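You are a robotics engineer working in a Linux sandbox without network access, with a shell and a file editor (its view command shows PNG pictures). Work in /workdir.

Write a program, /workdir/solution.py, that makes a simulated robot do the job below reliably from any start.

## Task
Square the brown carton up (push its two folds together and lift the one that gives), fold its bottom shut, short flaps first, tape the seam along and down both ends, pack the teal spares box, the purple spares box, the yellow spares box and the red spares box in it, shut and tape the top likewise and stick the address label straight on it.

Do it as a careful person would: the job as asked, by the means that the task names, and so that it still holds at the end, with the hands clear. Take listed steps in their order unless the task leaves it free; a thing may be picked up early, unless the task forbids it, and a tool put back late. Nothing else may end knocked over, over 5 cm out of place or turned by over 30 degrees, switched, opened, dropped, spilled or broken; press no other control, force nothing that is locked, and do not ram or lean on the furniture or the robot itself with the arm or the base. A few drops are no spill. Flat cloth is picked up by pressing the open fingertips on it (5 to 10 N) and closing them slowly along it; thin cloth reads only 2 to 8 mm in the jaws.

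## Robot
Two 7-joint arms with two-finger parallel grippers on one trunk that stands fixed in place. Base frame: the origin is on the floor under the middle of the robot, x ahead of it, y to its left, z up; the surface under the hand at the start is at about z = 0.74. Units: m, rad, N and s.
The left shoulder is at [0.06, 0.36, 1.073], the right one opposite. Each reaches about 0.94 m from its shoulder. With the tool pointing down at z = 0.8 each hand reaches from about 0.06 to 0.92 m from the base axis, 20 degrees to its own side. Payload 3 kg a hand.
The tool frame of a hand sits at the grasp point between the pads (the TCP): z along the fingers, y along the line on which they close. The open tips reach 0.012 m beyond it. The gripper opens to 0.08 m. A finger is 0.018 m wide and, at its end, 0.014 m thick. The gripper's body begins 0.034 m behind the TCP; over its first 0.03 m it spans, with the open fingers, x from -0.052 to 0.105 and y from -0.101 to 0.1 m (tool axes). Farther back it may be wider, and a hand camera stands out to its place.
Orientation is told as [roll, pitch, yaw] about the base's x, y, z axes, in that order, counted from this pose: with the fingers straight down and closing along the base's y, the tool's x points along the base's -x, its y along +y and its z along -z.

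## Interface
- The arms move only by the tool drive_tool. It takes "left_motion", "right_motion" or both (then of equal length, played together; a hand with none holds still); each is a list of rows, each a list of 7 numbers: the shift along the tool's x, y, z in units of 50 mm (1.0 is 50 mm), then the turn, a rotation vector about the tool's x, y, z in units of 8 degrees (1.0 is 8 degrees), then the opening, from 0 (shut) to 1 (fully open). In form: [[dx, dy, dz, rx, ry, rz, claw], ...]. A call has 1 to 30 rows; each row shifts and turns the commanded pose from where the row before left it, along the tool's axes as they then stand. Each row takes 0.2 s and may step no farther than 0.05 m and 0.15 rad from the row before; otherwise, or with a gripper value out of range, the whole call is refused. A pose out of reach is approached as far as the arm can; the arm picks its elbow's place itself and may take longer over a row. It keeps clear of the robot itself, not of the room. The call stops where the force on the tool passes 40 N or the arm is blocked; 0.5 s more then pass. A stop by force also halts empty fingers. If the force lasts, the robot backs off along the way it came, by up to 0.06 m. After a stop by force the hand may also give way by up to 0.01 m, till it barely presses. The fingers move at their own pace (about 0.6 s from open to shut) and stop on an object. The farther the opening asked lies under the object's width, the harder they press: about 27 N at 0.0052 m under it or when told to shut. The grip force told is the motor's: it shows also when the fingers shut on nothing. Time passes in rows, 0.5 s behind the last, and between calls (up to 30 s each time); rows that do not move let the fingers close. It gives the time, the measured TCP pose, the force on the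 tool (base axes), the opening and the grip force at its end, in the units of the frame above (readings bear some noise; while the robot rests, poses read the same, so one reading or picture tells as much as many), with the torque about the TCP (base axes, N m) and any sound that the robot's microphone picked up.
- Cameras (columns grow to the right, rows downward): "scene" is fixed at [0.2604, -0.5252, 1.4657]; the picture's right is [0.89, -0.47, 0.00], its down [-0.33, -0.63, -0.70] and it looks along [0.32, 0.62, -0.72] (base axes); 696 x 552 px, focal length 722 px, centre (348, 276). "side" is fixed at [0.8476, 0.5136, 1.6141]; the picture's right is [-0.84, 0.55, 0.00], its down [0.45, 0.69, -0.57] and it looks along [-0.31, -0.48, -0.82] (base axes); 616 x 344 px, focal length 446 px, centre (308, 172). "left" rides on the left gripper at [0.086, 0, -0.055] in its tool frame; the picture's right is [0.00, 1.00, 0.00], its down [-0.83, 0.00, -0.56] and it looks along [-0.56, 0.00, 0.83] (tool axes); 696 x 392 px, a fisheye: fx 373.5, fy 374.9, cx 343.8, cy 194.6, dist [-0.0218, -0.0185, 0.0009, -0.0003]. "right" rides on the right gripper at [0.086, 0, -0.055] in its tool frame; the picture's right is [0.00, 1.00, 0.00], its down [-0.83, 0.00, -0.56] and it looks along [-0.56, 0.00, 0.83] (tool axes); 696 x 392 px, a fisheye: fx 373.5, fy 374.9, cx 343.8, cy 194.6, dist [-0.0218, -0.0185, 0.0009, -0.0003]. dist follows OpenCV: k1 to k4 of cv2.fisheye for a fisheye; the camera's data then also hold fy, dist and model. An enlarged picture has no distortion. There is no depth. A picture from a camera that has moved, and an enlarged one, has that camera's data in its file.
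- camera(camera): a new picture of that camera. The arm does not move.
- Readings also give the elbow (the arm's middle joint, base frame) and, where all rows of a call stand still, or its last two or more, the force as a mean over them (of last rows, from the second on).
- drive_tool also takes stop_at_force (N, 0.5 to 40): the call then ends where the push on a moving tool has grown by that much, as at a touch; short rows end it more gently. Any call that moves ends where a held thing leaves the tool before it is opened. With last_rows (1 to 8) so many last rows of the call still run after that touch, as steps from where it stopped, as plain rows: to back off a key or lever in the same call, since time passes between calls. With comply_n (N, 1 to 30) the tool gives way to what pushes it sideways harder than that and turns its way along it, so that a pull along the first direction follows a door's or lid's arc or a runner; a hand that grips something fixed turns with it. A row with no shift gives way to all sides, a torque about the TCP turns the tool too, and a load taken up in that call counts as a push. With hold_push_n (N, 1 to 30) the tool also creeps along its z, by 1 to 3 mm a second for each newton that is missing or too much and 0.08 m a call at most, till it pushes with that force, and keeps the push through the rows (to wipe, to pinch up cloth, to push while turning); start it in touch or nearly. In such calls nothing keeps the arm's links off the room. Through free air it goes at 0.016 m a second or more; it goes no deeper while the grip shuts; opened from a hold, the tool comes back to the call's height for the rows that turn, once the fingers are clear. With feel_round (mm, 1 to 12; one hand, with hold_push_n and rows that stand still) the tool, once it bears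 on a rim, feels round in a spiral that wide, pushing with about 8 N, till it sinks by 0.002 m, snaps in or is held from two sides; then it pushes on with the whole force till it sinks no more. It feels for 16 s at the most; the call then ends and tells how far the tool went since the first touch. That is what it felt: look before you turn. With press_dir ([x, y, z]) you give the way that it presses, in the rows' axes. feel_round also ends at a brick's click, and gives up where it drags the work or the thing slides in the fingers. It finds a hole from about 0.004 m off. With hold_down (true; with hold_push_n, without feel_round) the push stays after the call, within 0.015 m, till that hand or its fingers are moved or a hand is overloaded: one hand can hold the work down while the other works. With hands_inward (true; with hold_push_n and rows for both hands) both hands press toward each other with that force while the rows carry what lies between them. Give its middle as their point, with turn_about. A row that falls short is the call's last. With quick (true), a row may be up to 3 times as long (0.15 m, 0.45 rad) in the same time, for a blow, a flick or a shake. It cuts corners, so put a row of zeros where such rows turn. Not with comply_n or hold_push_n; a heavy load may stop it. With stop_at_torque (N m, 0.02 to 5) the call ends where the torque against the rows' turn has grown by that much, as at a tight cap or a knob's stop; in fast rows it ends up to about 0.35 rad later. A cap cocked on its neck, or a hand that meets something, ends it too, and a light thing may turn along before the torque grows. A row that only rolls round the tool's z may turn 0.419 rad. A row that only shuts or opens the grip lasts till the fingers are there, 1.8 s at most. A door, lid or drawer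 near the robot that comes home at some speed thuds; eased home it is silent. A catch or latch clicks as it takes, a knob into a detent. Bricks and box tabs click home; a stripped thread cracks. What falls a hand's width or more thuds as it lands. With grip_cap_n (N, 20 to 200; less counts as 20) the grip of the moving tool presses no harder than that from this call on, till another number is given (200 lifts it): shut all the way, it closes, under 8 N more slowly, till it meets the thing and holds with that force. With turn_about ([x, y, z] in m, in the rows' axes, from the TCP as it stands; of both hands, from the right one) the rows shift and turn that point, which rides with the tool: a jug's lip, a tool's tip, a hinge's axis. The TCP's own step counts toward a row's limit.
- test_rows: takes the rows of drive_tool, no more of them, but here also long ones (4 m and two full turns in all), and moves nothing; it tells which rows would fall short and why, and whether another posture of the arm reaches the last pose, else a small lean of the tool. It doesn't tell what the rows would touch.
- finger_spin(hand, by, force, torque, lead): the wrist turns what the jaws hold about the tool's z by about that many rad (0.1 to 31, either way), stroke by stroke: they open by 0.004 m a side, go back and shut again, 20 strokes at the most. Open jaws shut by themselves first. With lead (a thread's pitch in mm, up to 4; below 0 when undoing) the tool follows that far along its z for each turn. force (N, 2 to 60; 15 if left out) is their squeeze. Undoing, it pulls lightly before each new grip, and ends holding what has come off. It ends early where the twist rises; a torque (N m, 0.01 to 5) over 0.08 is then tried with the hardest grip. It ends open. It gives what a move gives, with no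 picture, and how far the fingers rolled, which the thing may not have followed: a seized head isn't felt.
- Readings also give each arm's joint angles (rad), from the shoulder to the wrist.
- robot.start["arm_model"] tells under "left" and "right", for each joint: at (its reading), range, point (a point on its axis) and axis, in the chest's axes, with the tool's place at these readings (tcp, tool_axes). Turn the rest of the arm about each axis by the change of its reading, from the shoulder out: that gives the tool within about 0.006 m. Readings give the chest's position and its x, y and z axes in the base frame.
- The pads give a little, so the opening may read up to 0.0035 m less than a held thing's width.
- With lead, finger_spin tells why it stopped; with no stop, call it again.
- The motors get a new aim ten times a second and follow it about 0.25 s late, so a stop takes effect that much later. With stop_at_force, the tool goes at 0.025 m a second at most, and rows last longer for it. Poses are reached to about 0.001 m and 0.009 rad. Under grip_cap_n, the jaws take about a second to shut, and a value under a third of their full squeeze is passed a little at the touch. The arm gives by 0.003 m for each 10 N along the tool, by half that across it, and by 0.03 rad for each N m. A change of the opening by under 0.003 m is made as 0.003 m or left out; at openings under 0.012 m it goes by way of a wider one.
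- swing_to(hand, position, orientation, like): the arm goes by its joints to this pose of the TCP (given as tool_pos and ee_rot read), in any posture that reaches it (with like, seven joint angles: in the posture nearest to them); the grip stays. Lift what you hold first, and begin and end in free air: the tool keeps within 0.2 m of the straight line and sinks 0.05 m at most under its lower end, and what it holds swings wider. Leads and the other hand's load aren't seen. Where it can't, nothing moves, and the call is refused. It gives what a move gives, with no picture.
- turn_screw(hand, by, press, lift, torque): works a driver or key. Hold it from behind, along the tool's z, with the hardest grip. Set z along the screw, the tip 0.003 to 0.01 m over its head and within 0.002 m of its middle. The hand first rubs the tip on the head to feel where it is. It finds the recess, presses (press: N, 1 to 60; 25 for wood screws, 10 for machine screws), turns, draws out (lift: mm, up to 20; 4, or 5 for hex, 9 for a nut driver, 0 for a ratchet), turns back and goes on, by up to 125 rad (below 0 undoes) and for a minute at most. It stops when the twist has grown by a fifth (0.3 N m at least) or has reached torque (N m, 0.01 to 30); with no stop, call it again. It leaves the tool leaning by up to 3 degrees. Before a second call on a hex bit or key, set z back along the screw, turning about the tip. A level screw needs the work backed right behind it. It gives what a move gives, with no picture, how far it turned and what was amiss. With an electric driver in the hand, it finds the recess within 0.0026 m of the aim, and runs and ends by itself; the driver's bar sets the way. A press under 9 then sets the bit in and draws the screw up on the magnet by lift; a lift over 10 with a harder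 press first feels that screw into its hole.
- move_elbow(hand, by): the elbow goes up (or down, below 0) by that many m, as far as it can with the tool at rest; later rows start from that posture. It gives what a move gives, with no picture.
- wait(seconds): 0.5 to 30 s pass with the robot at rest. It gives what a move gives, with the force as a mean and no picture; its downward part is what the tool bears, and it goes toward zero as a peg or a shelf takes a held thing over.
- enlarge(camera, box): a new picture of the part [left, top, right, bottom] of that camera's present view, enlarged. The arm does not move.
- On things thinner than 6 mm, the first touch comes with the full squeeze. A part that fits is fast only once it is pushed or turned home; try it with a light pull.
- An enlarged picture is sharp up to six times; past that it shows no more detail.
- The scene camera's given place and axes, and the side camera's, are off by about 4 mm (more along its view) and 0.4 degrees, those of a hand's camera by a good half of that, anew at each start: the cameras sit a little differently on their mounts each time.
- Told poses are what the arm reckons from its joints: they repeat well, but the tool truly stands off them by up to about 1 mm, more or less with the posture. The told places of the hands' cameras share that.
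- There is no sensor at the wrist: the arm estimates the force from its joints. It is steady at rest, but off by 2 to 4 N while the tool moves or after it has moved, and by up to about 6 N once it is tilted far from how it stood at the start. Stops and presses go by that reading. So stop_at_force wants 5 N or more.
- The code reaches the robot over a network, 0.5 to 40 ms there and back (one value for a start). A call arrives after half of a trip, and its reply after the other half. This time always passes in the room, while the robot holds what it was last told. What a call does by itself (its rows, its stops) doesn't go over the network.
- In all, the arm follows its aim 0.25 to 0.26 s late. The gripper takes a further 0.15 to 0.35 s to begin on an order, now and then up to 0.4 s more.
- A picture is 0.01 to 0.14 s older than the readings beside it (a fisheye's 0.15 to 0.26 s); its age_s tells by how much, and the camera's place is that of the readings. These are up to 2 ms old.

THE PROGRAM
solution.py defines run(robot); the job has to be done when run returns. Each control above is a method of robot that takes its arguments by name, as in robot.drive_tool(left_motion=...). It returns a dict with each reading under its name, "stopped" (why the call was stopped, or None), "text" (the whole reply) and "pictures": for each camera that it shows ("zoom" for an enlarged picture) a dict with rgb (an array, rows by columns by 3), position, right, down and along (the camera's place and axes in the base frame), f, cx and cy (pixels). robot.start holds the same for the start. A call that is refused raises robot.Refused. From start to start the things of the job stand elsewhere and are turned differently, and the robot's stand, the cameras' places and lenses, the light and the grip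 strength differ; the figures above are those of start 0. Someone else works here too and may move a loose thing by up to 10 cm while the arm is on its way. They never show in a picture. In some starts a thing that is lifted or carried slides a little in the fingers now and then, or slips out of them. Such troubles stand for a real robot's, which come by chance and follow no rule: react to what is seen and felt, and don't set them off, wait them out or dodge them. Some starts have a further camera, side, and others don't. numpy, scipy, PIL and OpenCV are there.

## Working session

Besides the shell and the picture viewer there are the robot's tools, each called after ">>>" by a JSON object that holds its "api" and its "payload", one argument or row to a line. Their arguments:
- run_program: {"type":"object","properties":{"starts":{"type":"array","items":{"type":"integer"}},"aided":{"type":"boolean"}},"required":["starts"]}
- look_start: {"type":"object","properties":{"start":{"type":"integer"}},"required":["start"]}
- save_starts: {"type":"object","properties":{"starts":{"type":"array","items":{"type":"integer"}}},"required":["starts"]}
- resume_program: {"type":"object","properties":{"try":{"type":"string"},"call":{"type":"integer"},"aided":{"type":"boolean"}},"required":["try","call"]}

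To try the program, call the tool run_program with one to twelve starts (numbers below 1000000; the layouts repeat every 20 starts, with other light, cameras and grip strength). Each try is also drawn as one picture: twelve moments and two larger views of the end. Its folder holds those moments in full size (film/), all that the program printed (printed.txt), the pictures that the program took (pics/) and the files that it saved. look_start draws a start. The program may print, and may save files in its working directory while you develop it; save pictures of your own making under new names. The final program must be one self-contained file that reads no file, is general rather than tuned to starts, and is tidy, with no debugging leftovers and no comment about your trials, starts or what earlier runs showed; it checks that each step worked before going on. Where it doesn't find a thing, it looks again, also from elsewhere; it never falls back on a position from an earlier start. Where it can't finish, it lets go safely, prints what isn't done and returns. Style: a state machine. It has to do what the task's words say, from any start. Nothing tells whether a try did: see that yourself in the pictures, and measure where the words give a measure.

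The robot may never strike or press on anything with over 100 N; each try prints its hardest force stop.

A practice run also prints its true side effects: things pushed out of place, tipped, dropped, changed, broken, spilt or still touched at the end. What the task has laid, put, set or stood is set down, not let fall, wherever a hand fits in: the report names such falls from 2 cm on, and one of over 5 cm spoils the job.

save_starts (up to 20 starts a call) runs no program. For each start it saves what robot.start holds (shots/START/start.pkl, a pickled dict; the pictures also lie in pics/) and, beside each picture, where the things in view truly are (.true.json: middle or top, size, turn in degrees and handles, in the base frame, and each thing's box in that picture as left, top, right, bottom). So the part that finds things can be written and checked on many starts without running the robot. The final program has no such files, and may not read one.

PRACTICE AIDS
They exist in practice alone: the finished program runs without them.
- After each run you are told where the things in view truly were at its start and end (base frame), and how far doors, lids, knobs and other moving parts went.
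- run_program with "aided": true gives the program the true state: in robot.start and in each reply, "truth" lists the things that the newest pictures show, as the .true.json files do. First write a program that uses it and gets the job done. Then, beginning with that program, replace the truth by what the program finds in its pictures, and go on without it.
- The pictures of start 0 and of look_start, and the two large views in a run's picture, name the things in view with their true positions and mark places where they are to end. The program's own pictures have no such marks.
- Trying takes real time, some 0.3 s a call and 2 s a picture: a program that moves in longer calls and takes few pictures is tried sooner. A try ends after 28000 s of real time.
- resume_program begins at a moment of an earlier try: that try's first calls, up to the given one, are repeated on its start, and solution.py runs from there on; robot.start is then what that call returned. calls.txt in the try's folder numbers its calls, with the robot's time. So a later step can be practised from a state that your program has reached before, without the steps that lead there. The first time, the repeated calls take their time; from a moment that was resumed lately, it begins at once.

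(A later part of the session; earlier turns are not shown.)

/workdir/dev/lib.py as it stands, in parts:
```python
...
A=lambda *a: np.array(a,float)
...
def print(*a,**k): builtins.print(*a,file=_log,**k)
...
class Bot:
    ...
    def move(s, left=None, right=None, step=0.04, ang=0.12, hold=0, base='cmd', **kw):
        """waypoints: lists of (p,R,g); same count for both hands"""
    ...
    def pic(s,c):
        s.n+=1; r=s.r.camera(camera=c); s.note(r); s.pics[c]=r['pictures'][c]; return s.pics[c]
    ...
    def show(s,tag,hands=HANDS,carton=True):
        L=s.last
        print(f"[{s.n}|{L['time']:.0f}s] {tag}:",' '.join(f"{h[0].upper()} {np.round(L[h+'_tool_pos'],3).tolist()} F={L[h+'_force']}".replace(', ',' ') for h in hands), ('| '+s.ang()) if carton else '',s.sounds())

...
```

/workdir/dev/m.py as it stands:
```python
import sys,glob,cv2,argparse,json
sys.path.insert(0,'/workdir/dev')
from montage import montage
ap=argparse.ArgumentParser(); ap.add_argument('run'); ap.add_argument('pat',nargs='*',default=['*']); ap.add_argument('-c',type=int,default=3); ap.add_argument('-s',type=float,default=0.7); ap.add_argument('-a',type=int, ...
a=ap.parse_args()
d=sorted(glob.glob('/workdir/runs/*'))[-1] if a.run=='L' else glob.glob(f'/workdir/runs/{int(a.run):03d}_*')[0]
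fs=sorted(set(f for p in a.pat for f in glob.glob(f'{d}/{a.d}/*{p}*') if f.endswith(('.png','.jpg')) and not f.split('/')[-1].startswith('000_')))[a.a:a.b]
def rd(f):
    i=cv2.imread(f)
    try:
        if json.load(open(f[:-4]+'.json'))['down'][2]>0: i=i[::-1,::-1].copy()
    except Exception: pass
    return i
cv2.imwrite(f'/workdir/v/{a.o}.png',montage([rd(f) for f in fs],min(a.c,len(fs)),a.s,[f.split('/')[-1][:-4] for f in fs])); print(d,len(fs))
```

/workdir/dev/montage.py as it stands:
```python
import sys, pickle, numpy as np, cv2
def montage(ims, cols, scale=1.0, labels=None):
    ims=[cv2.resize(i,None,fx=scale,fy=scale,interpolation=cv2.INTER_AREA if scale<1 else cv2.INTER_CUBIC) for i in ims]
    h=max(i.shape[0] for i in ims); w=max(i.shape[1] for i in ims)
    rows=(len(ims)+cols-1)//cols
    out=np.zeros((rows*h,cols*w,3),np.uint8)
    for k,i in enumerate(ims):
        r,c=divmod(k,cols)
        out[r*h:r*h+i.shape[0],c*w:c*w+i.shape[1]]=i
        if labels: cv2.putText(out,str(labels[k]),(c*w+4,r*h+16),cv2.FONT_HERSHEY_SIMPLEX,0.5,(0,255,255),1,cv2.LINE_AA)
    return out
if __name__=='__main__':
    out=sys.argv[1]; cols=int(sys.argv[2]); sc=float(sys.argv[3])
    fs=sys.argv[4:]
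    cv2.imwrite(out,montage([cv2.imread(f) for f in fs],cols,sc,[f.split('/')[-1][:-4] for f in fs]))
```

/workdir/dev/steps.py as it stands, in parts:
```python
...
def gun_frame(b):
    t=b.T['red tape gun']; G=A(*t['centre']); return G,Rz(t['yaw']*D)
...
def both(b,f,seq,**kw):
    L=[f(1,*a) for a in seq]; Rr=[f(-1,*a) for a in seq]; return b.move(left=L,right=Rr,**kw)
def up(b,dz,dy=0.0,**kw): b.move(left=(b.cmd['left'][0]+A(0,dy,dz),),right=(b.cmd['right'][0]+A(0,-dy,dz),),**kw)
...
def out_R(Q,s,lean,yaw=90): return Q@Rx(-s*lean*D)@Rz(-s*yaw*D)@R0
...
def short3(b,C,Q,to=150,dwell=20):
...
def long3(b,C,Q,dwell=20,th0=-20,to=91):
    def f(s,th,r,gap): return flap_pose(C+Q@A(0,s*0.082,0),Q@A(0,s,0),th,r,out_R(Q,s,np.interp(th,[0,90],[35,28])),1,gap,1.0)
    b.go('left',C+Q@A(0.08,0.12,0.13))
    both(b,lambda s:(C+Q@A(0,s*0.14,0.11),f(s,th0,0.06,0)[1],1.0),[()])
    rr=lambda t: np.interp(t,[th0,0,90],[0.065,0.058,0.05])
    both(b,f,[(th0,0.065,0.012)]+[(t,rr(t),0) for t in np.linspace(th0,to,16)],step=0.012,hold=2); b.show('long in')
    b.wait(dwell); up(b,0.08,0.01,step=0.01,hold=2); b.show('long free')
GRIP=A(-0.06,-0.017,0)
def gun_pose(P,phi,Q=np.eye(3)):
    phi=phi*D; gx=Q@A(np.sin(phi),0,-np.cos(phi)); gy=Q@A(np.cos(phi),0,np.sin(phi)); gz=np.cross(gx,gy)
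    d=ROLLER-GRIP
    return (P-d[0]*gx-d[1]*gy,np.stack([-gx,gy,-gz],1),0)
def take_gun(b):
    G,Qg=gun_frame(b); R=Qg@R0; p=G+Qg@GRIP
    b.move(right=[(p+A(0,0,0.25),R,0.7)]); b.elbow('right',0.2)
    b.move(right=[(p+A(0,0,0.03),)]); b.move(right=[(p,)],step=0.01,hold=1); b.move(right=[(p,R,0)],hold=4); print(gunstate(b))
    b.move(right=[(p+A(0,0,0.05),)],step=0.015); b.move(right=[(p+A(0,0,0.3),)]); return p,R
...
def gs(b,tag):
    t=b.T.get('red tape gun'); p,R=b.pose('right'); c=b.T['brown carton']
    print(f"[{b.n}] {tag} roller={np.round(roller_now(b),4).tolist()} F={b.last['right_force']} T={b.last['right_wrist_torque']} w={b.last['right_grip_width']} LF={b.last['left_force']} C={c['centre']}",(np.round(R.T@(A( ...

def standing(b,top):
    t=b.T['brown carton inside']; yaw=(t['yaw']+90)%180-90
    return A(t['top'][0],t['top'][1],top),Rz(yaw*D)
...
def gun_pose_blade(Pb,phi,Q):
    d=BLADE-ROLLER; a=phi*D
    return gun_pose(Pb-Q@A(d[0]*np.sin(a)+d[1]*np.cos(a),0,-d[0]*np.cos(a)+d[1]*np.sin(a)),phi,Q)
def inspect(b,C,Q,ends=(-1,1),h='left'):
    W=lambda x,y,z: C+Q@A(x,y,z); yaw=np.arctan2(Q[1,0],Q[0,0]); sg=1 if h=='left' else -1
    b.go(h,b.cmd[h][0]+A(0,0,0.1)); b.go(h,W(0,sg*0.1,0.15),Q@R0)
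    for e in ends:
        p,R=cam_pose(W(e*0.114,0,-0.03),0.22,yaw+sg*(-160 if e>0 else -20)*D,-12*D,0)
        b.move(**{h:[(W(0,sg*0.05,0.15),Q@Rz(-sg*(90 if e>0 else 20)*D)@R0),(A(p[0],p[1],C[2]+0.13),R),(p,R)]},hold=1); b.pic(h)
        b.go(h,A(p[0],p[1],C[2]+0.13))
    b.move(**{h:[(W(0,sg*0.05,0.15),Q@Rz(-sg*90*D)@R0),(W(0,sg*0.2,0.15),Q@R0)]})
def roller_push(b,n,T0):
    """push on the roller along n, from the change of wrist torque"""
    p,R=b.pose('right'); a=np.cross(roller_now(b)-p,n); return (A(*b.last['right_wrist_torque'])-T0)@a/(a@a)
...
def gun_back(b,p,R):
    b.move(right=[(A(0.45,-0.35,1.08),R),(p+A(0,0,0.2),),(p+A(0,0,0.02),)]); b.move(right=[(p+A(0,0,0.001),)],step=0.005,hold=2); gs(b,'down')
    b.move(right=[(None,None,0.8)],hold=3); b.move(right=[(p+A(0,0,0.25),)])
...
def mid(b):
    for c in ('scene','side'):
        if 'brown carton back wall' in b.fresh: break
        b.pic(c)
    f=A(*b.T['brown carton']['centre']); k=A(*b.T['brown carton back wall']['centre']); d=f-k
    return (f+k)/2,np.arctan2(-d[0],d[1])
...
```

```bash
cd /workdir; dev/L | cut -c1-260; python3 dev/m.py L -c 4 -s 0.55
```

```text
== /workdir/runs/058_start19
   call 1 l p=[0.46 0.05 1.07] el=[0.02 0.32 1.39] q=[0.1 -0.3 0.5 2.5 0.8 0.6 1.6]
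   call 2 l p=[0.44 -0.0 0.87] el=[0.24 0.3 1.34] q=[0.1 0.4 0.5 2.6 2.8 1.2 -0.7]
   call 3 l p=[0.45 -0.02 0.87] el=[0.24 0.29 1.33] q=[0.2 0.4 0.5 2.5 2.8 1.1 -0.7]
   call 4 l p=[0.45 -0.02 0.87] el=[0.24 0.29 1.33] q=[0.2 0.4 0.5 2.5 2.8 1.1 -0.7]
[4|294s] squeezed: L [0.45 -0.023 0.866] F=[-3.8 7.0 3.8] R [0.539 -0.196 0.866] F=[7.3 -7.8 1.3] | rw=87.8 lw? bw=92.2 lb=90 rb=90 fb=90.3 bb=90.1 lt? rt=0 ft=0.5 bt=0.8 C=[0.497, -0.016, 0.871] yaw -153.0 tilt 90 
   call 6 l p=[0.52 0.01 0.91] el=[0.28 0.34 1.31] q=[-0.1 0.5 0.5 2.2 1.7 1.1 1.4]
[6|299s] turned: L [0.518 0.005 0.905] F=[-1.8 5.6 3.1] R [0.544 -0.188 0.905] F=[2.9 -7.4 -0.1] | rw=87.8 lw=87.8 bw=92.3 lb=90 rb=90 fb=90.3 bb=90 lt? rt=0 ft=0.5 bt=0.8 C=[0.525, -0.009, 0.86] yaw -2.0 tilt 90 
   call 7 l p=[0.52 0.0 0.9] el=[0.29 0.34 1.31] q=[-0.1 0.5 0.5 2.2 1.7 1.1 1.4]
[7|301s] down: L [0.518 0.005 0.898] F=[-1.6 5.5 10.1] R [0.543 -0.188 0.896] F=[1.2 -10.2 5.4] | rw=87.8 lw=87.8 bw=92.3 lb=90 rb=90 fb=90.3 bb=90 lt? rt=0 ft=0.5 bt=0.8 C=[0.526, -0.009, 0.854] yaw -63.0 tilt 91 
   call 9 l p=[0.51 0.04 0.96] el=[0.24 0.35 1.35] q=[-0.2 0.3 0.5 2.3 1.7 1.2 1.5]
[9|303s] off: L [0.512 0.035 0.956] F=[0.5 -4.3 1.2] R [0.547 -0.216 0.956] F=[1.4 1.5 0.5] | rw=87.8 lw? bw=92.2 lb=90 rb=90 fb=90.3 bb=90 lt? rt=0 ft=0.5 bt=0.8 C=[0.526, -0.009, 0.854] yaw -83.0 tilt 92 
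   call 10 l p=[0.48 0.03 0.95] el=[0.19 0.33 1.37] q=[-0.1 0.2 0.5 2.5 2.0 1.1 0.1]
   call 11 l p=[0.49 0.03 0.9] el=[0.26 0.33 1.33] q=[0.0 0.4 0.4 2.5 2.3 1.3 -1.5]
   call 12 l p=[0.49 0.0 0.9] el=[0.26 0.32 1.33] q=[0.0 0.4 0.4 2.5 2.3 1.2 -1.5]
   call 13 l p=[0.49 0.0 0.9] el=[0.26 0.32 1.33] q=[0.0 0.4 0.4 2.5 2.4 1.2 -1.5]
[13|314s] squeezed: L [0.493 0.003 0.899] F=[-0.1 10.4 6.7] R [0.52 -0.191 0.9] F=[2.7 -9.8 4.7] | rw=87.8 lw? bw=92.2 lb=90 rb=90 fb=90.3 bb=90 lt? rt=0 ft=0.5 bt=0.8 C=[0.526, -0.008, 0.854] yaw -84.0 tilt 92 
   call 15 l p=[0.53 0.01 0.83] el=[0.3 0.34 1.29] q=[-0.1 0.6 0.5 2.3 2.4 0.9 0.0]
[15|318s] turned: L [0.529 0.015 0.833] F=[-5.2 4.6 2.2] R [0.62 -0.158 0.834] F=[6.9 -5.5 0.1] | rw=87.8 lw=87.8 bw=92.2 lb=90 rb=90 fb=90.2 bb=90 lt? rt=0 ft=0.5 bt=0.8 C=[0.496, -0.02, 0.801] yaw 26.0 tilt 89 
   call 16 l p=[0.53 0.01 0.82] el=[0.31 0.34 1.29] q=[-0.1 0.6 0.5 2.3 2.3 0.9 0.0]
[16|320s] down: L [0.529 0.015 0.824] F=[-6.3 5.2 5.8] R [0.62 -0.158 0.824] F=[9.0 -6.5 1.4] | rw=87.8 lw=87.8 bw=92.2 lb=90 rb=90 fb=90.2 bb=90 lt? rt=0 ft=0.5 bt=0.8 C=[0.496, -0.02, 0.793] yaw 26.0 tilt 89 
   call 18 l p=[0.52 0.04 0.88] el=[0.25 0.34 1.34] q=[-0.2 0.4 0.6 2.4 2.3 0.9 0.1]
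[18|324s] off: L [0.518 0.043 0.885] F=[0.6 -2.4 -1.0] R [0.632 -0.183 0.884] F=[1.3 1.8 0.3] | rw=87.8 lw? bw=92.2 lb=90 rb=90 fb=90.2 bb=90 lt=0.1 rt=0 ft=0.5 bt=0.8 C=[0.495, -0.018, 0.792] yaw 26.0 tilt 90 
[ 0.534 -0.09   0.792] {'name': 'brown carton inside', 'top': [0.58, -0.084, 0.851], 'size': [0.208, 0.148], 'yaw': -84.0}
   call 19 l p=[0.5 0.06 1.0] el=[0.1 0.31 1.39] q=[-0.1 -0.1 0.7 2.5 1.1 0.4 1.4]
   elbow left [0.095, 0.31, 1.3942] [-0.1 -0.1  0.7  2.5  1.1  0.4  1.4] time: 326.3
   elbow right [0.2481, -0.386, 1.339] [-0.3  0.4  0.5  1.8  0.4  1.2  0.7] time: 327.1
[25|338s] spread: L [0.483 0.01 0.913] F=[2.7 -5.9 3.3] R [0.585 -0.191 0.911] F=[-1.1 3.3 3.4] | rw=87.8 lw=87.8 bw=92.2 lb? rb=89.9 fb=90.2 bb=90 lt=0.1 rt=0 ft=-34.3 bt=-35.7 C=[0.494, -0.018, 0.792] yaw 27.0 tilt 90 
[27|340s] spread, free: L [0.5 -0.023 0.97] F=[-0.5 -0.1 -0.1] R [0.567 -0.158 0.969] F=[0.1 -0.1 0.6] | rw=87.8 lw=87.8 bw=92.2 lb=89.9 rb? fb=90.2 bb=90 lt=0.1 rt=0 ft=-14.3 bt=-14.9 C=[0.494, -0.018, 0.792] yaw 27.0 tilt 90 
teal 0.0484
[35|365s] in: L [0.543 -0.11 0.798] F=[-0.7 0.7 0.7] | rw=87.8 lw=87.8 bw=92.2 lb=89.9 rb=89.9 fb=90.2 bb=90 lt=0.1 rt=0 ft? bt=-14.8 C=[0.495, -0.02, 0.792] yaw 27.0 tilt 90 
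{'name': 'teal spares box', 'centre': [0.553, -0.129, 0.763], 'size': [0.05, 0.075, 0.04], 'yaw': 27.0, 'tilt': 0, 'foot_top_z': [0.743, 0.783]} [0.495, -0.02, 0.792] 
purple 0.0445
[45|389s] in: L [0.525 -0.073 0.798] F=[-0.3 -0.9 0.8] | rw=87.8 lw=87.8 bw=92.2 lb=89.9 rb=89.9 fb=90.2 bb=90 lt? rt=0 ft=-14.3 bt? C=[0.495, -0.02, 0.792] yaw 27.0 tilt 90 
{'name': 'purple spares box', 'centre': [0.515, -0.053, 0.765], 'size': [0.046, 0.07, 0.042], 'yaw': -153.0, 'tilt': 0, 'foot_top_z': [0.744, 0.786]} [0.495, -0.02, 0.792] 
red 0.0393
[55|411s] in: L [0.544 -0.11 0.813] F=[-0.5 0.1 1.1] | rw=87.8 lw=87.8 bw=92.2 lb=89.9 rb=89.9 fb=90.2 bb=90 lt? rt=0 ft? bt=-14.8 C=[0.495, -0.02, 0.792] yaw 27.0 tilt 90 
{'name': 'red spares box', 'centre': [0.553, -0.127, 0.796], 'size': [0.04, 0.065, 0.025], 'yaw': 27.0, 'tilt': 0, 'foot_top_z': [0.783, 0.808]} [0.495, -0.02, 0.792] 
yellow 0.0464
[65|432s] in: L [0.525 -0.073 0.822] F=[-1.3 0.0 1.0] | rw=87.8 lw=87.8 bw=92.2 lb=89.9 rb=89.9 fb=90.2 bb=90 lt? rt=0 ft=-14.3 bt? C=[0.495, -0.02, 0.792] yaw 27.0 tilt 90 
{'name': 'yellow spares box', 'centre': [0.519, -0.062, 0.802], 'size': [0.048, 0.048, 0.032], 'yaw': -153.0, 'tilt': 0, 'foot_top_z': [0.786, 0.818]} [0.495, -0.02, 0.792] 
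/workdir/runs/058_start19 12
```

View /workdir/v/m.png

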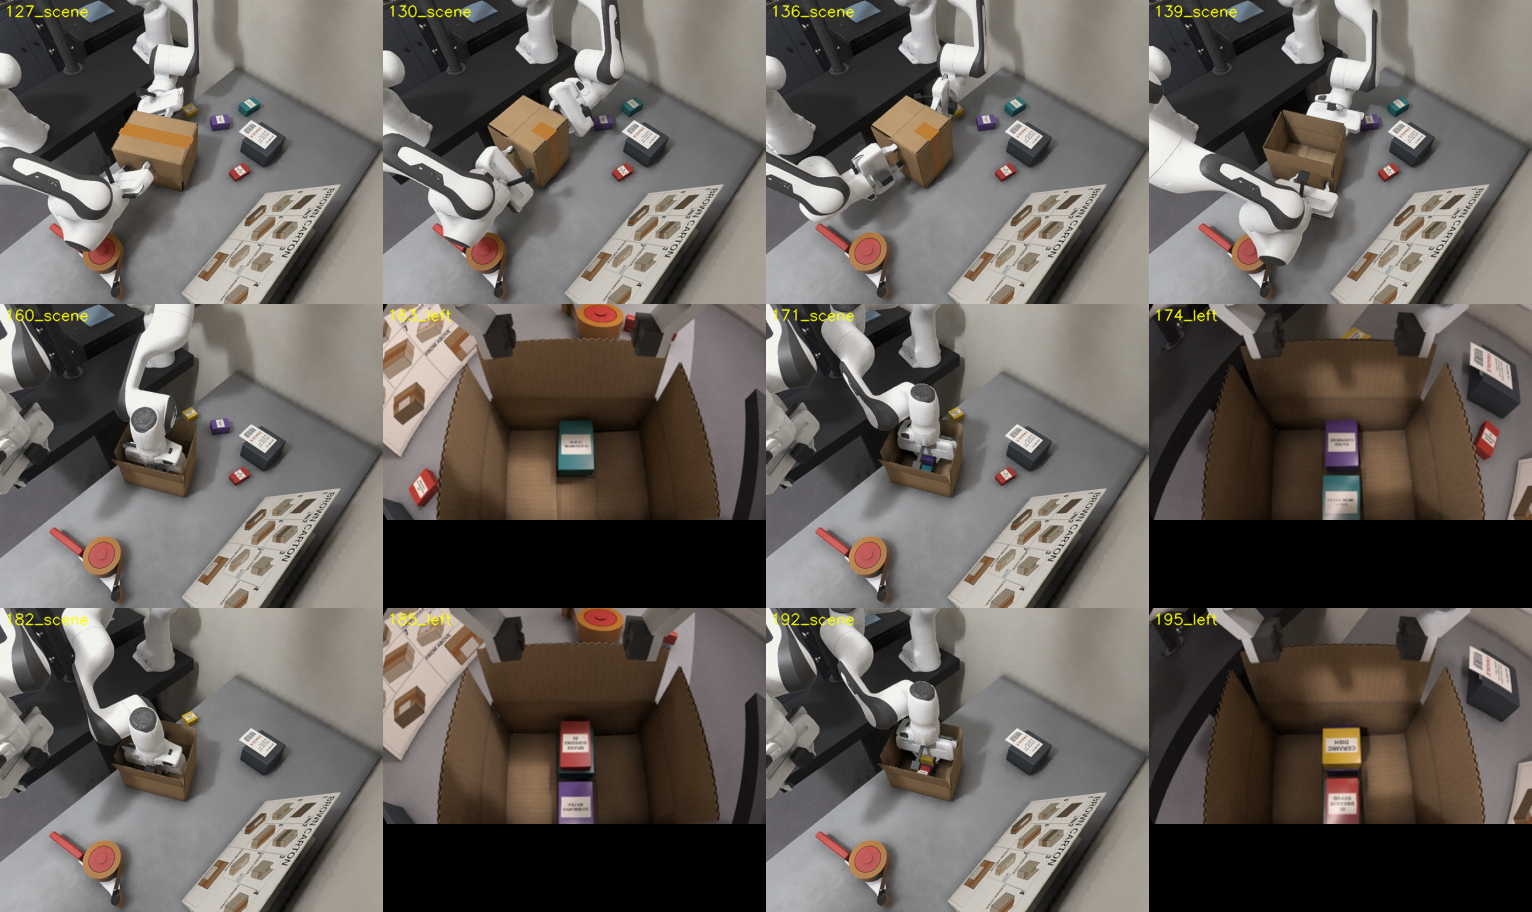

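```bash
cd /workdir; python3 - <<'E'
s=open('dev/steps.py').read()
s=s.replace("GRIP=A(-0.06,-0.017,0)","GRIP=A(-0.045,-0.017,0)")
s+='''
def tape3(b,C,Q,PH=62,FAR=-20,zs=-0.055):
    r=0.0125; hw=0.1138; W=lambda x,y,z: C+Q@A(x,y,z); X=Q@A(1,0,0)
    R=Q@Ry(-10*D)@R0
    b.move(left=[(W(-0.03,0.03,0.12),R,0.7),(W(-0.03,0,0.05),)])
    b.move(left=[(W(-0.03,0,0.006),R,0.7)],step=0.006,hold=2); b.show('hold')
    def go(pts,tag,step=0.008): b.move(right=[gun_pose(W(x,0,z),phi,Q) for x,z,phi in pts],step=step,ang=0.06,hold=2); gs(b,tag)
    b.move(right=[gun_pose(W(0.06,-0.18,0.04),10,Q),gun_pose(W(0.15,-0.05,0.03),0,Q),gun_pose(W(0.15,0,-0.03),FAR,Q)])
    go([(hw+r+0.006,zs,FAR)],'before'); T0=A(*b.last['right_wrist_torque']); d=0.006
    for i in range(4):
        go([(hw+r-d,zs,FAR)],'far',0.004); f=roller_push(b,X,T0); print('   push',d,f)
        if f>4.5: break
        d+=min(0.004,(5.2-f)/600)
    b.pic('scene')
    arc=lambda a,d: (np.cos(a*D)*(r-d),np.sin(a*D)*(r-d))
    go([(hw+r-d,-0.03,FAR)],'up'); print('   push',roller_push(b,X,T0))
    t=0.006
    go([(hw+r-d,-0.002,FAR)]+[(hw+arc(a,e)[0],arc(a,e)[1],p) for a,e,p in((30,d*0.8,FAR),(60,d*0.6,FAR+4),(90,t,FAR+8))]+[(0.07,r-t,-5)],'over')
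    Rl=out_R(Q,1,27); L=W(0,0.06,0)-Rl@A(0.009,0,0.012)
    b.move(left=[(W(-0.05,0,0.05),),(W(-0.04,0.12,0.08),),(L+A(0,0,0.03),Rl,1.0)]); b.move(left=[(L+A(0,0,-0.008),)],step=0.008,hold=2); b.show('left on')
    go([(0,r-t,15)],'top'); go([(-0.06,r-t,42)],'top'); go([(-hw+0.01,r-t,PH)],'top')
    go([(-hw-0.004,r-0.004,PH),(-hw-0.011,0.005,PH),(-hw-r-0.001,-0.004,PH)],'corner'); T0=A(*b.last['right_wrist_torque'])
    e=0.006
    go([(-hw-r+e,-0.008,PH)],'near',0.004); print('   push',e,roller_push(b,-X,T0))
    go([(-hw-r+e,-0.03,PH)],'down')
    go([(-hw-r+e,zs,PH)],'down'); b.pic('scene')
    go([(-hw-r+0.001,zs,PH)],'relieve')
    for d in (0.006,0.003,0.0,-0.002,-0.004,-0.006):
        b.heard=[]; b.move(right=[gun_pose_blade(W(-hw-d,0,zs+0.026),36,Q)],step=0.004,ang=0.06,hold=2); h=' '.join(b.heard); gs(b,f'blade {d}')
        if 'snap' in h: break
    b.pic('scene')
    b.go('right',b.cmd['right'][0]-0.03*X,step=0.01); b.go('right',b.cmd['right'][0]+A(0,0,0.1))
'''
open('dev/steps.py','w').write(s)
E
cat > dev/exp.py <<'E'
from steps import *
def main(b):
    b.T['red tape gun']=dict(centre=(0.604,-0.441,0.769),yaw=10)
    b.pic('scene'); top=0.845
    C,Q=standing(b,top); print(C)
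    b.go('left',C+Q@A(0,0.17,0.2),Q@R0)
    both(b,lambda s:(C+Q@A(0,s*0.12,0.15),out_R(Q,s,15)),[()])
    short3(b,C,Q); C,Q=standing(b,top); long3(b,C,Q); up(b,0.05,0.08); b.pic('scene'); b.show('flaps')
    b.go('right',A(0.5,-0.35,1.05),Q@R0)
    p,R=take_gun(b); b.pic('scene'); C,Q=standing(b,0.8475); print(C,b.n)
    tape3(b,C,Q); gun_back(b,p,R); inspect(b,C,Q); b.pic('scene'); b.show('end')
E
```

```text
(no output)
```

>>> {"api": "resume_program", "payload": {
  "try": "058_start19",
  "call": 162,
  "aided": true
}}

```text
start 19: the program crashed; ended at 436 s after 1 calls; force stops 0; side effects: none; picture: runs/059_start19/film.png
truly, at the start (base frame, m): brown carton middle [0.573, -0.035, 0.742], turned -90.0 degrees; teal spares box middle [0.604, 0.352, 0.76], turned 169.0 degrees; brown carton inside top [0.528, -0.035, 0.823], turned -90.0 degrees; purple spares box middle [0.569, 0.201, 0.761], turned 141.0 degrees; yellow spares box middle [0.436, 0.169, 0.756], turned 78.0 degrees; red spares box middle [0.763, 0.076, 0.752], turned 166.0 degrees; address label middle [0.73, 0.215, 0.815], turned -90.0 degrees; brown carton back wall middle [0.573, -0.195, 0.751], turned to 178.0 degrees (shut 90.0, open 0.0); brown carton back top flap middle [0.664, -0.195, 0.751], turned to 0.0 degrees (shut 90.0, open 0.0); brown carton back bottom flap middle [0.482, -0.195, 0.751], turned to 0.0 degrees (shut 90.0, open 0.0); brown carton front top flap middle [0.664, -0.035, 0.742], turned to 0.0 degrees (shut 90.0, open 0.0); brown carton left wall middle [0.573, -0.005, 0.748], turned to 2.0 degrees (shut 90.0, open 0.0); brown carton left top flap middle [0.66, -0.005, 0.748], turned to 0.0 degrees (shut 90.0, open 0.0);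 red tape gun middle [0.604, -0.441, 0.769], turned 10.0 degrees; brown carton front bottom flap middle [0.482, -0.035, 0.742], turned to 0.0 degrees (shut 90.0, open 0.0); brown carton left bottom flap middle [0.486, -0.005, 0.748], turned to 0.0 degrees (shut 90.0, open 0.0)
truly, at the end (base frame, m): brown carton middle [0.495, -0.02, 0.792], turned 27.0 degrees; teal spares box middle [0.553, -0.129, 0.763], turned 27.0 degrees; brown carton inside top [0.532, -0.093, 0.748], turned 27.0 degrees; purple spares box middle [0.515, -0.053, 0.765], turned -153.0 degrees; yellow spares box middle [0.519, -0.061, 0.802], turned -153.0 degrees; red spares box middle [0.552, -0.126, 0.796], turned 27.0 degrees; address label middle [0.73, 0.215, 0.815], turned -90.0 degrees; brown carton front top flap middle [0.49, -0.011, 0.883], turned to -14.3 degrees (shut 90.0, open 0.0); brown carton back top flap middle [0.579, -0.173, 0.882], turned to -14.8 degrees (shut 90.0, open 0.0); brown carton right top flap middle [0.634, -0.041, 0.88], turned to 0.0 degrees (shut 90.0, open 0.0); brown carton left top flap middle [0.435, -0.142, 0.88], turned to 0.1 degrees (shut 90.0, open 0.0); brown carton back wall middle [0.574, -0.164, 0.792], turned to 92.2 degrees (shut 90.0, open 0.0); brown carton right wall middle [0.634, -0.042, 0.792], turned to 87.8 degrees (shut 90.0, open 0.0); brown carton left wall middle [0.435, -0.142, 0.792], turned to 87.8 degrees (shut 90.0, open 0.0); brown carton front bottom flap middle [0.513, -0.057, 0.742], turned to 90.2 degrees (shut 90.0, open 0.0); brown carton right bottom flap middle [0.599, -0.061, 0.746], turned to 89.9 degrees (shut 90.0, open 0.0)
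truly, parts that move: brown carton back wall turns from 90 (shut) to 0 (open) degrees: 178 at the start, 92.2 to 178 on the way, 92.2 at the end; brown carton back top flap turns from 90 (shut) to 0 (open) degrees: 0 at the start, -35.7 to 0.8 on the way, -14.8 at the end; brown carton back bottom flap turns from 90 (shut) to 0 (open) degrees: 0 at the start, 0 to 90.1 on the way, 90 at the end; brown carton front top flap turns from 90 (shut) to 0 (open) degrees: 0 at the start, -34.3 to 1 on the way, -14.3 at the end; brown carton left wall turns from 90 (shut) to 0 (open) degrees: 2 at the start, 2 to 87.8 on the way, 87.8 at the end; brown carton left top flap turns from 90 (shut) to 0 (open) degrees: 0 at the start, 0 to 0.1 on the way, 0.1 at the end; brown carton front bottom flap turns from 90 (shut) to 0 (open) degrees: 0 at the start, 0 to 90.3 on the way, 90.2 at the end; brown carton left bottom flap turns from 90 (shut) to 0 (open) degrees: 0 at the start, 0 to 90 on the way, 89.9 at the end
Traceback (most recent call last):
  File "solution.py", line 4, in run
    try: exp.main(exp.Bot(robot))
         ~~~~~~~~^^^^^^^^^^^^^^^^
  File "/workdir/dev/exp.py", line 5, in main
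    C,Q=standing(b,top); print(C)
        ~~~~~~~~^^^^^^^
  File "/workdir/dev/steps.py", line 194, in standing
    t=b.T['brown carton inside']; yaw=(t['yaw']+90)%180-90
      ~~~^^^^^^^^^^^^^^^^^^^^^^^
KeyError: 'brown carton inside'
```

```bash
cd /workdir; dev/L | cut -c1-260; python3 dev/m.py L -c 4 -s 0.55
```

```text
== /workdir/runs/059_start19
/workdir/runs/059_start19 2
```

View /workdir/v/m.png

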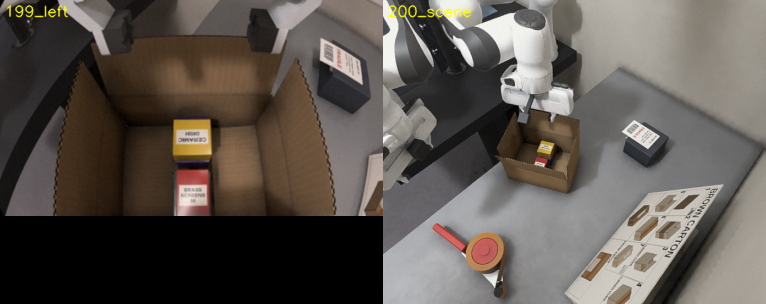

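```bash
cd /workdir; python3 - <<'E'
s=open('dev/steps.py').read()
s=s.replace("""    t=b.T['brown carton inside']; yaw=(t['yaw']+90)%180-90
    return A(t['top'][0],t['top'][1],top),Rz(yaw*D)""","""    M,_=mid(b); yaw=(b.T['brown carton']['yaw']+90)%180-90
    return A(M[0],M[1],top),Rz(yaw*D)""")
open('dev/steps.py','w').write(s)
E
```

```text
(no output)
```

>>> {"api": "resume_program", "payload": {
  "try": "058_start19",
  "call": 162,
  "aided": true
}}

```text
start 19: the program ran to its end; ended at 541 s after 34 calls; force stops 0; side effects: spares back top is still touched; spares front top is still touched; sc gun is still touched; picture: runs/060_start19/film.png
truly, at the start (base frame, m): brown carton middle [0.573, -0.035, 0.742], turned -90.0 degrees; teal spares box middle [0.604, 0.352, 0.76], turned 169.0 degrees; brown carton inside top [0.528, -0.035, 0.823], turned -90.0 degrees; purple spares box middle [0.569, 0.201, 0.761], turned 141.0 degrees; yellow spares box middle [0.436, 0.169, 0.756], turned 78.0 degrees; red spares box middle [0.763, 0.076, 0.752], turned 166.0 degrees; address label middle [0.73, 0.215, 0.815], turned -90.0 degrees; brown carton back wall middle [0.573, -0.195, 0.751], turned to 178.0 degrees (shut 90.0, open 0.0); brown carton back top flap middle [0.664, -0.195, 0.751], turned to 0.0 degrees (shut 90.0, open 0.0); brown carton back bottom flap middle [0.482, -0.195, 0.751], turned to 0.0 degrees (shut 90.0, open 0.0); brown carton front top flap middle [0.664, -0.035, 0.742], turned to 0.0 degrees (shut 90.0, open 0.0); brown carton left wall middle [0.573, -0.005, 0.748], turned to 2.0 degrees (shut 90.0, open 0.0); brown carton left top flap middle [0.66, -0.005, 0.748], turned to 0.0 degrees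 (shut 90.0, open 0.0); red tape gun middle [0.604, -0.441, 0.769], turned 10.0 degrees; brown carton front bottom flap middle [0.482, -0.035, 0.742], turned to 0.0 degrees (shut 90.0, open 0.0); brown carton left bottom flap middle [0.486, -0.005, 0.748], turned to 0.0 degrees (shut 90.0, open 0.0)
truly, at the end (base frame, m): brown carton middle [0.495, -0.021, 0.792], turned 29.0 degrees; teal spares box middle [0.554, -0.129, 0.763], turned 29.0 degrees; purple spares box middle [0.516, -0.053, 0.764], turned -150.0 degrees; yellow spares box middle [0.52, -0.061, 0.801], turned -151.0 degrees; red spares box middle [0.553, -0.127, 0.796], turned 29.0 degrees; address label middle [0.73, 0.215, 0.815], turned -90.0 degrees; brown carton left top flap middle [0.473, -0.126, 0.839], turned to 89.9 degrees (shut 90.0, open 0.0); brown carton front top flap middle [0.514, -0.057, 0.843], turned to 90.2 degrees (shut 90.0, open 0.0); brown carton back top flap middle [0.557, -0.127, 0.843], turned to 90.2 degrees (shut 90.0, open 0.0); red tape gun middle [0.745, 0.004, 0.959], turned -152.0 degrees; brown carton right top flap middle [0.598, -0.058, 0.839], turned to 89.9 degrees (shut 90.0, open 0.0); brown carton left wall middle [0.438, -0.146, 0.792], turned to 89.0 degrees (shut 90.0, open 0.0); brown carton back wall middle [0.576, -0.163, 0.792], turned to 91.0 degrees (shut 90.0, open 0.0); brown carton left bottom flap middle [0.473, -0.126, 0.745], turned to 89.7 degrees (shut 90.0, open 0.0); brown carton front bottom flap middle [0.514, -0.057, 0.742], turned to 90.0 degrees (shut 90.0, open 0.0); brown carton back bottom flap middle [0.557, -0.127, 0.742], turned to 90.0 degrees (shut 90.0, open 0.0)
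truly, parts that move: brown carton back wall turns from 90 (shut) to 0 (open) degrees: 178 at the start, 91 to 178 on the way, 91 at the end; brown carton back top flap turns from 90 (shut) to 0 (open) degrees: 0 at the start, -14.8 to 90.2 on the way, 90.2 at the end; brown carton back bottom flap turns from 90 (shut) to 0 (open) degrees: 0 at the start, 0 to 90 on the way, 90 at the end; brown carton front top flap turns from 90 (shut) to 0 (open) degrees: 0 at the start, -14.3 to 90.2 on the way, 90.2 at the end; brown carton left wall turns from 90 (shut) to 0 (open) degrees: 2 at the start, 2 to 89 on the way, 89 at the end; brown carton left top flap turns from 90 (shut) to 0 (open) degrees: 0 at the start, 0 to 140 on the way, 89.9 at the end; brown carton front bottom flap turns from 90 (shut) to 0 (open) degrees: 0 at the start, 0 to 90.2 on the way, 90 at the end; brown carton left bottom flap turns from 90 (shut) to 0 (open) degrees: 0 at the start, 0 to 89.9 on the way, 89.7 at the end
```

```bash
cd /workdir; dev/L | cut -c1-260; python3 dev/m.py L -c 4 -s 0.55
```

```text
== /workdir/runs/060_start19
[ 0.5345 -0.092   0.845 ]
[6|453s] at 150: L [0.602 -0.059 0.83] F=[-7.0 -4.1 3.8] R [0.464 -0.127 0.831] F=[6.7 1.6 1.9] | rw=87.8 lw=87.8 bw=92.2 lb=89.9 rb=89.9 fb=90.2 bb=90 lt=138.7 rt=140.3 ft? bt? C=[0.492, -0.022, 0.792] yaw 28.0 tilt 90 
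[8|476s] at 70: L [0.593 -0.062 0.877] F=[-1.1 -0.4 -0.5] R [0.474 -0.123 0.875] F=[0.6 -0.1 0.1] | rw=87.8 lw=87.8 bw=92.2 lb=89.8 rb=89.8 fb? bb? lt=85 rt=85.8 ft=-14.3 bt=-14.8 C=[0.491, -0.022, 0.792] yaw 29.0 tilt 90 
   elbow right [0.09, -0.379, 1.398] [-2.6  0.2  2.7  2.6 -0.   0.6 -1.3] time: 480.4
   elbow left [0.26, 0.2412, 1.3021] [ 0.5  0.5  0.2  1.6 -0.1  1.  -1. ] time: 481.5
[15|490s] long in: L [0.516 -0.061 0.866] F=[1.9 -5.2 8.9] R [0.551 -0.123 0.863] F=[-0.3 4.2 7.2] | rw=89 lw=89 bw=91 lb? rb? fb=90.1 bb=90 lt=89.4 rt=89.5 ft=82.3 bt=85.8 C=[0.495, -0.021, 0.792] yaw 29.0 tilt 90 
[17|513s] long free: L [0.515 -0.049 0.941] F=[0.0 -0.1 0.1] R [0.552 -0.135 0.941] F=[1.6 0.5 -0.7] | rw=89 lw=89 bw=91 lb? rb? fb=90 bb=90 lt=87.9 rt=88 ft=48.9 bt=50.8 C=[0.495, -0.021, 0.792] yaw 29.0 tilt 90 
[19|514s] flaps: L [0.514 0.03 0.992] F=[0.4 -1.8 -0.6] R [0.552 -0.216 0.99] F=[0.5 0.7 -0.1] | rw=89 lw=89 bw=91 lb? rb? fb=90 bb=90 lt=87.9 rt=88 ft=48.9 bt=50.8 C=[0.495, -0.021, 0.792] yaw 29.0 tilt 90 
   elbow right [0.125, -0.393, 1.391] [-2.3  0.1  2.1  2.3 -0.1  0.9 -0.3] time: 520.0
gun c=[-46.  18.  -1.] F=[ 1.8 -0.3 -0.1] T=[0.23, 0.11, 0.11]
[ 0.5355 -0.092   0.8475] 30
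[32|535s] hold: L [0.509 -0.108 0.859] F=[0.9 -1.8 11.2] R [0.562 -0.465 1.069] F=[0.5 -0.1 -3.6] | rw? lw=89 bw=91 lb=89.7 rb? fb=90 bb? lt=89.7 rt=89.7 ft=89.9 bt=89.6 C=[0.495, -0.021, 0.792] yaw 29.0 tilt 90 
REACH ['right hand out of reach, approached as far as the arm can: row 24 (row 24: the arm is stretched; short by 0.039 m and 0.122 rad)']
HALT
/workdir/runs/060_start19 7
```

View /workdir/v/m.png

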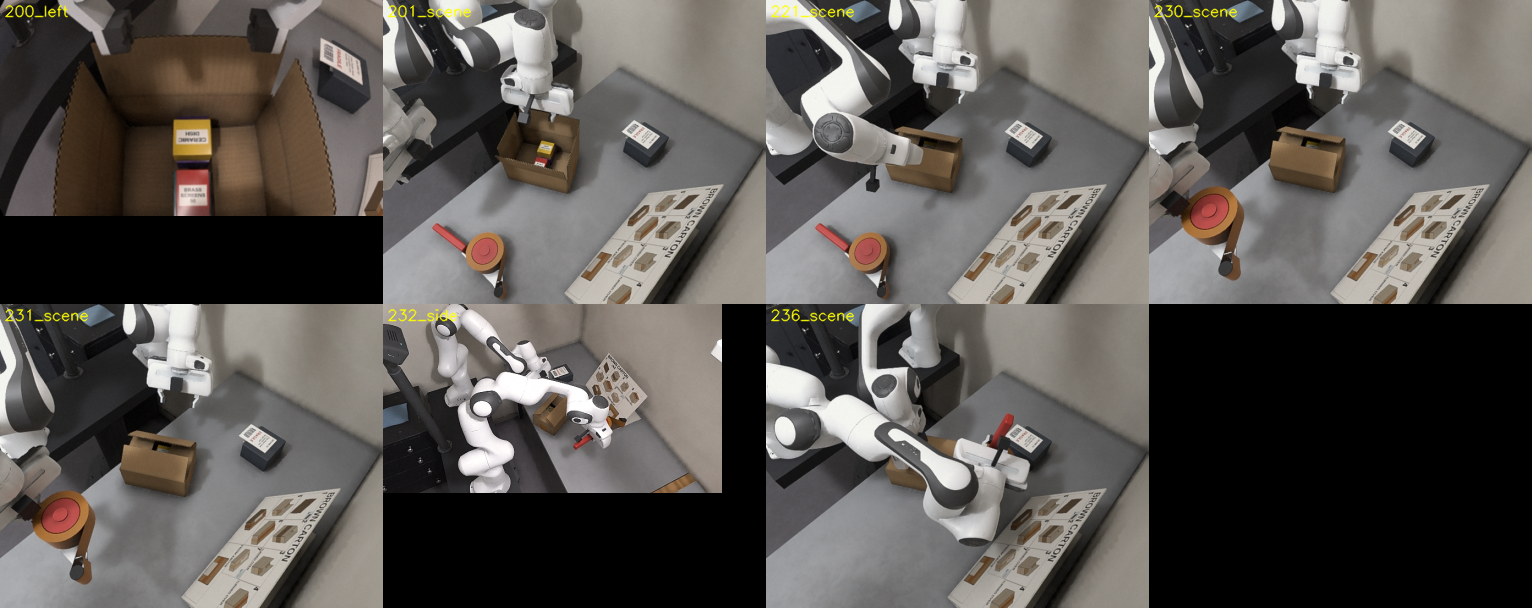

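```bash
cd /workdir; cat > dev/exp.py <<'E'
from steps import *
def main(b):
    b.T['red tape gun']=dict(centre=(0.604,-0.441,0.769),yaw=10)
    G,Qg=gun_frame(b); R=Qg@R0; p=G+Qg@GRIP
    C,Q=A(0.5355,-0.092,0.8455),Rz(29*D)
    tape3(b,C,Q,FAR=-8); gun_back(b,p,R); inspect(b,C,Q); b.pic('scene'); b.show('end')
E
grep -n "" runs/060_start19/calls.txt | tail -8
```

```text
189:189 528.7 s drive_tool
190:190 528.7 s camera
191:191 528.8 s camera
192:192 528.8 s camera
193:193 532.5 s drive_tool
194:194 535.1 s drive_tool
195:195 540.7 s drive_tool
196:196 540.8 s camera
```

>>> {"api": "resume_program", "payload": {
  "try": "060_start19",
  "call": 192,
  "aided": true
}}

```text
start 19: the program ran to its end; ended at 552 s after 11 calls; force stops 0; side effects: sc gun is still touched; picture: runs/061_start19/film.png
truly, at the start (base frame, m): brown carton middle [0.573, -0.035, 0.742], turned -90.0 degrees; teal spares box middle [0.604, 0.352, 0.76], turned 169.0 degrees; brown carton inside top [0.528, -0.035, 0.823], turned -90.0 degrees; purple spares box middle [0.569, 0.201, 0.761], turned 141.0 degrees; yellow spares box middle [0.436, 0.169, 0.756], turned 78.0 degrees; red spares box middle [0.763, 0.076, 0.752], turned 166.0 degrees; address label middle [0.73, 0.215, 0.815], turned -90.0 degrees; brown carton back wall middle [0.573, -0.195, 0.751], turned to 178.0 degrees (shut 90.0, open 0.0); brown carton back top flap middle [0.664, -0.195, 0.751], turned to 0.0 degrees (shut 90.0, open 0.0); brown carton back bottom flap middle [0.482, -0.195, 0.751], turned to 0.0 degrees (shut 90.0, open 0.0); brown carton front top flap middle [0.664, -0.035, 0.742], turned to 0.0 degrees (shut 90.0, open 0.0); brown carton left wall middle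 [0.573, -0.005, 0.748], turned to 2.0 degrees (shut 90.0, open 0.0); brown carton left top flap middle [0.66, -0.005, 0.748], turned to 0.0 degrees (shut 90.0, open 0.0); red tape gun middle [0.604, -0.441, 0.769], turned 10.0 degrees; brown carton front bottom flap middle [0.482, -0.035, 0.742], turned to 0.0 degrees (shut 90.0, open 0.0); brown carton left bottom flap middle [0.486, -0.005, 0.748], turned to 0.0 degrees (shut 90.0, open 0.0)
truly, at the end (base frame, m): brown carton middle [0.445, -0.048, 0.792], turned 29.0 degrees; teal spares box middle [0.504, -0.156, 0.763], turned 28.0 degrees; brown carton inside top [0.485, -0.12, 0.748], turned 29.0 degrees; purple spares box middle [0.467, -0.08, 0.764], turned -151.0 degrees; yellow spares box middle [0.471, -0.088, 0.801], turned -151.0 degrees; red spares box middle [0.504, -0.154, 0.796], turned 29.0 degrees; address label middle [0.73, 0.215, 0.815], turned -90.0 degrees; brown carton back top flap middle [0.507, -0.155, 0.843], turned to 90.0 degrees (shut 90.0, open 0.0); brown carton front top flap middle [0.465, -0.084, 0.843], turned to 90.0 degrees (shut 90.0, open 0.0); red tape gun middle [0.652, -0.029, 0.987], turned -143.0 degrees; brown carton right top flap middle [0.549, -0.086, 0.839], turned to 89.7 degrees (shut 90.0, open 0.0); brown carton left top flap middle [0.423, -0.153, 0.839], turned to 89.7 degrees (shut 90.0, open 0.0); brown carton back wall middle [0.526, -0.19, 0.792], turned to 91.0 degrees (shut 90.0, open 0.0); brown carton right wall middle [0.584, -0.066, 0.792], turned to 89.0 degrees (shut 90.0, open 0.0); brown carton back bottom flap middle [0.507, -0.155, 0.742], turned to 90.0 degrees (shut 90.0, open 0.0); brown carton front bottom flap middle [0.465, -0.084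, 0.742], turned to 90.0 degrees (shut 90.0, open 0.0)
truly, parts that move: brown carton back wall turns from 90 (shut) to 0 (open) degrees: 178 at the start, 91 to 178 on the way, 91 at the end; brown carton back top flap turns from 90 (shut) to 0 (open) degrees: 0 at the start, -14.8 to 90.3 on the way, 90 at the end; brown carton back bottom flap turns from 90 (shut) to 0 (open) degrees: 0 at the start, 0 to 90 on the way, 90 at the end; brown carton front top flap turns from 90 (shut) to 0 (open) degrees: 0 at the start, -14.3 to 90.3 on the way, 90 at the end; brown carton left wall turns from 90 (shut) to 0 (open) degrees: 2 at the start, 2 to 89 on the way, 89 at the end; brown carton left top flap turns from 90 (shut) to 0 (open) degrees: 0 at the start, 0 to 140 on the way, 89.7 at the end; brown carton front bottom flap turns from 90 (shut) to 0 (open) degrees: 0 at the start, 0 to 90.2 on the way, 90 at the end; brown carton left bottom flap turns from 90 (shut) to 0 (open) degrees: 0 at the start, 0 to 89.9 on the way, 89.7 at the end
```

```bash
cd /workdir; dev/L | cut -c1-260; python3 dev/m.py L -c 4 -s 0.55
```

```text
== /workdir/runs/061_start19
[2|535s] hold: L [0.51 -0.108 0.859] F=[-0.6 -1.2 14.0] R [0.562 -0.465 1.069] F=[0.8 -0.4 -3.5] | rw? lw=89 bw=91 lb=89.7 rb? fb? bb=90 lt=90 rt=90 ft=90.3 bt=90.2 C=[0.495, -0.021, 0.792] yaw 29.0 tilt 90 
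[4] before roller=[0.6534, -0.0289, 0.7915] F=[0.6, 1.5, -3.4] T=[0.15, 0.11, -0.1] w=0.0218 LF=[-2.5, 0.4, 14.6] C=[0.495, -0.021, 0.792] [-45.0, 17.0, -1.0] 
[5] far roller=[0.6463, -0.0328, 0.7901] F=[5.0, 3.6, -2.3] T=[0.48, -0.45, 0.18] w=0.0218 LF=[-2.6, 0.4, 14.7] C=[0.495, -0.021, 0.792] [-45.0, 17.0, -1.0] ['rip']
   push 0.006 3.6057874631389115
[6] far roller=[0.6458, -0.0331, 0.79] F=[6.0, 4.4, -2.2] T=[0.61, -0.63, 0.25] w=0.0218 LF=[-2.8, 0.5, 14.6] C=[0.495, -0.021, 0.792] [-46.0, 18.0, -1.0] 
   push 0.008657020894768481 4.813078240729401
[8] up roller=[0.6455, -0.0335, 0.8148] F=[5.1, 3.4, -3.1] T=[0.41, -0.66, -0.05] w=0.0218 LF=[-2.8, 0.5, 14.9] C=[0.495, -0.021, 0.792] [-46.0, 17.0, -0.0] ['snap, rip']
   push 4.412840587876627
  off right 0.009 0.05 ['the right forearm leant on something, up to 20 N']
[9] over roller=[0.607, -0.0521, 0.858] F=[9.3, 5.9, 13.3] T=[0.79, -1.19, 0.03] w=0.0252 LF=[-2.0, -0.1, 14.1] C=[0.495, -0.021, 0.792] [-41.0, 24.0, -0.0] ['rip, rip']
REACH ['left hand out of reach, approached as far as the arm can: row 2 (row 2: the arm would meet the other arm; short by 0.011 m and 0.0 rad)']
HALT
/workdir/runs/061_start19 3
```

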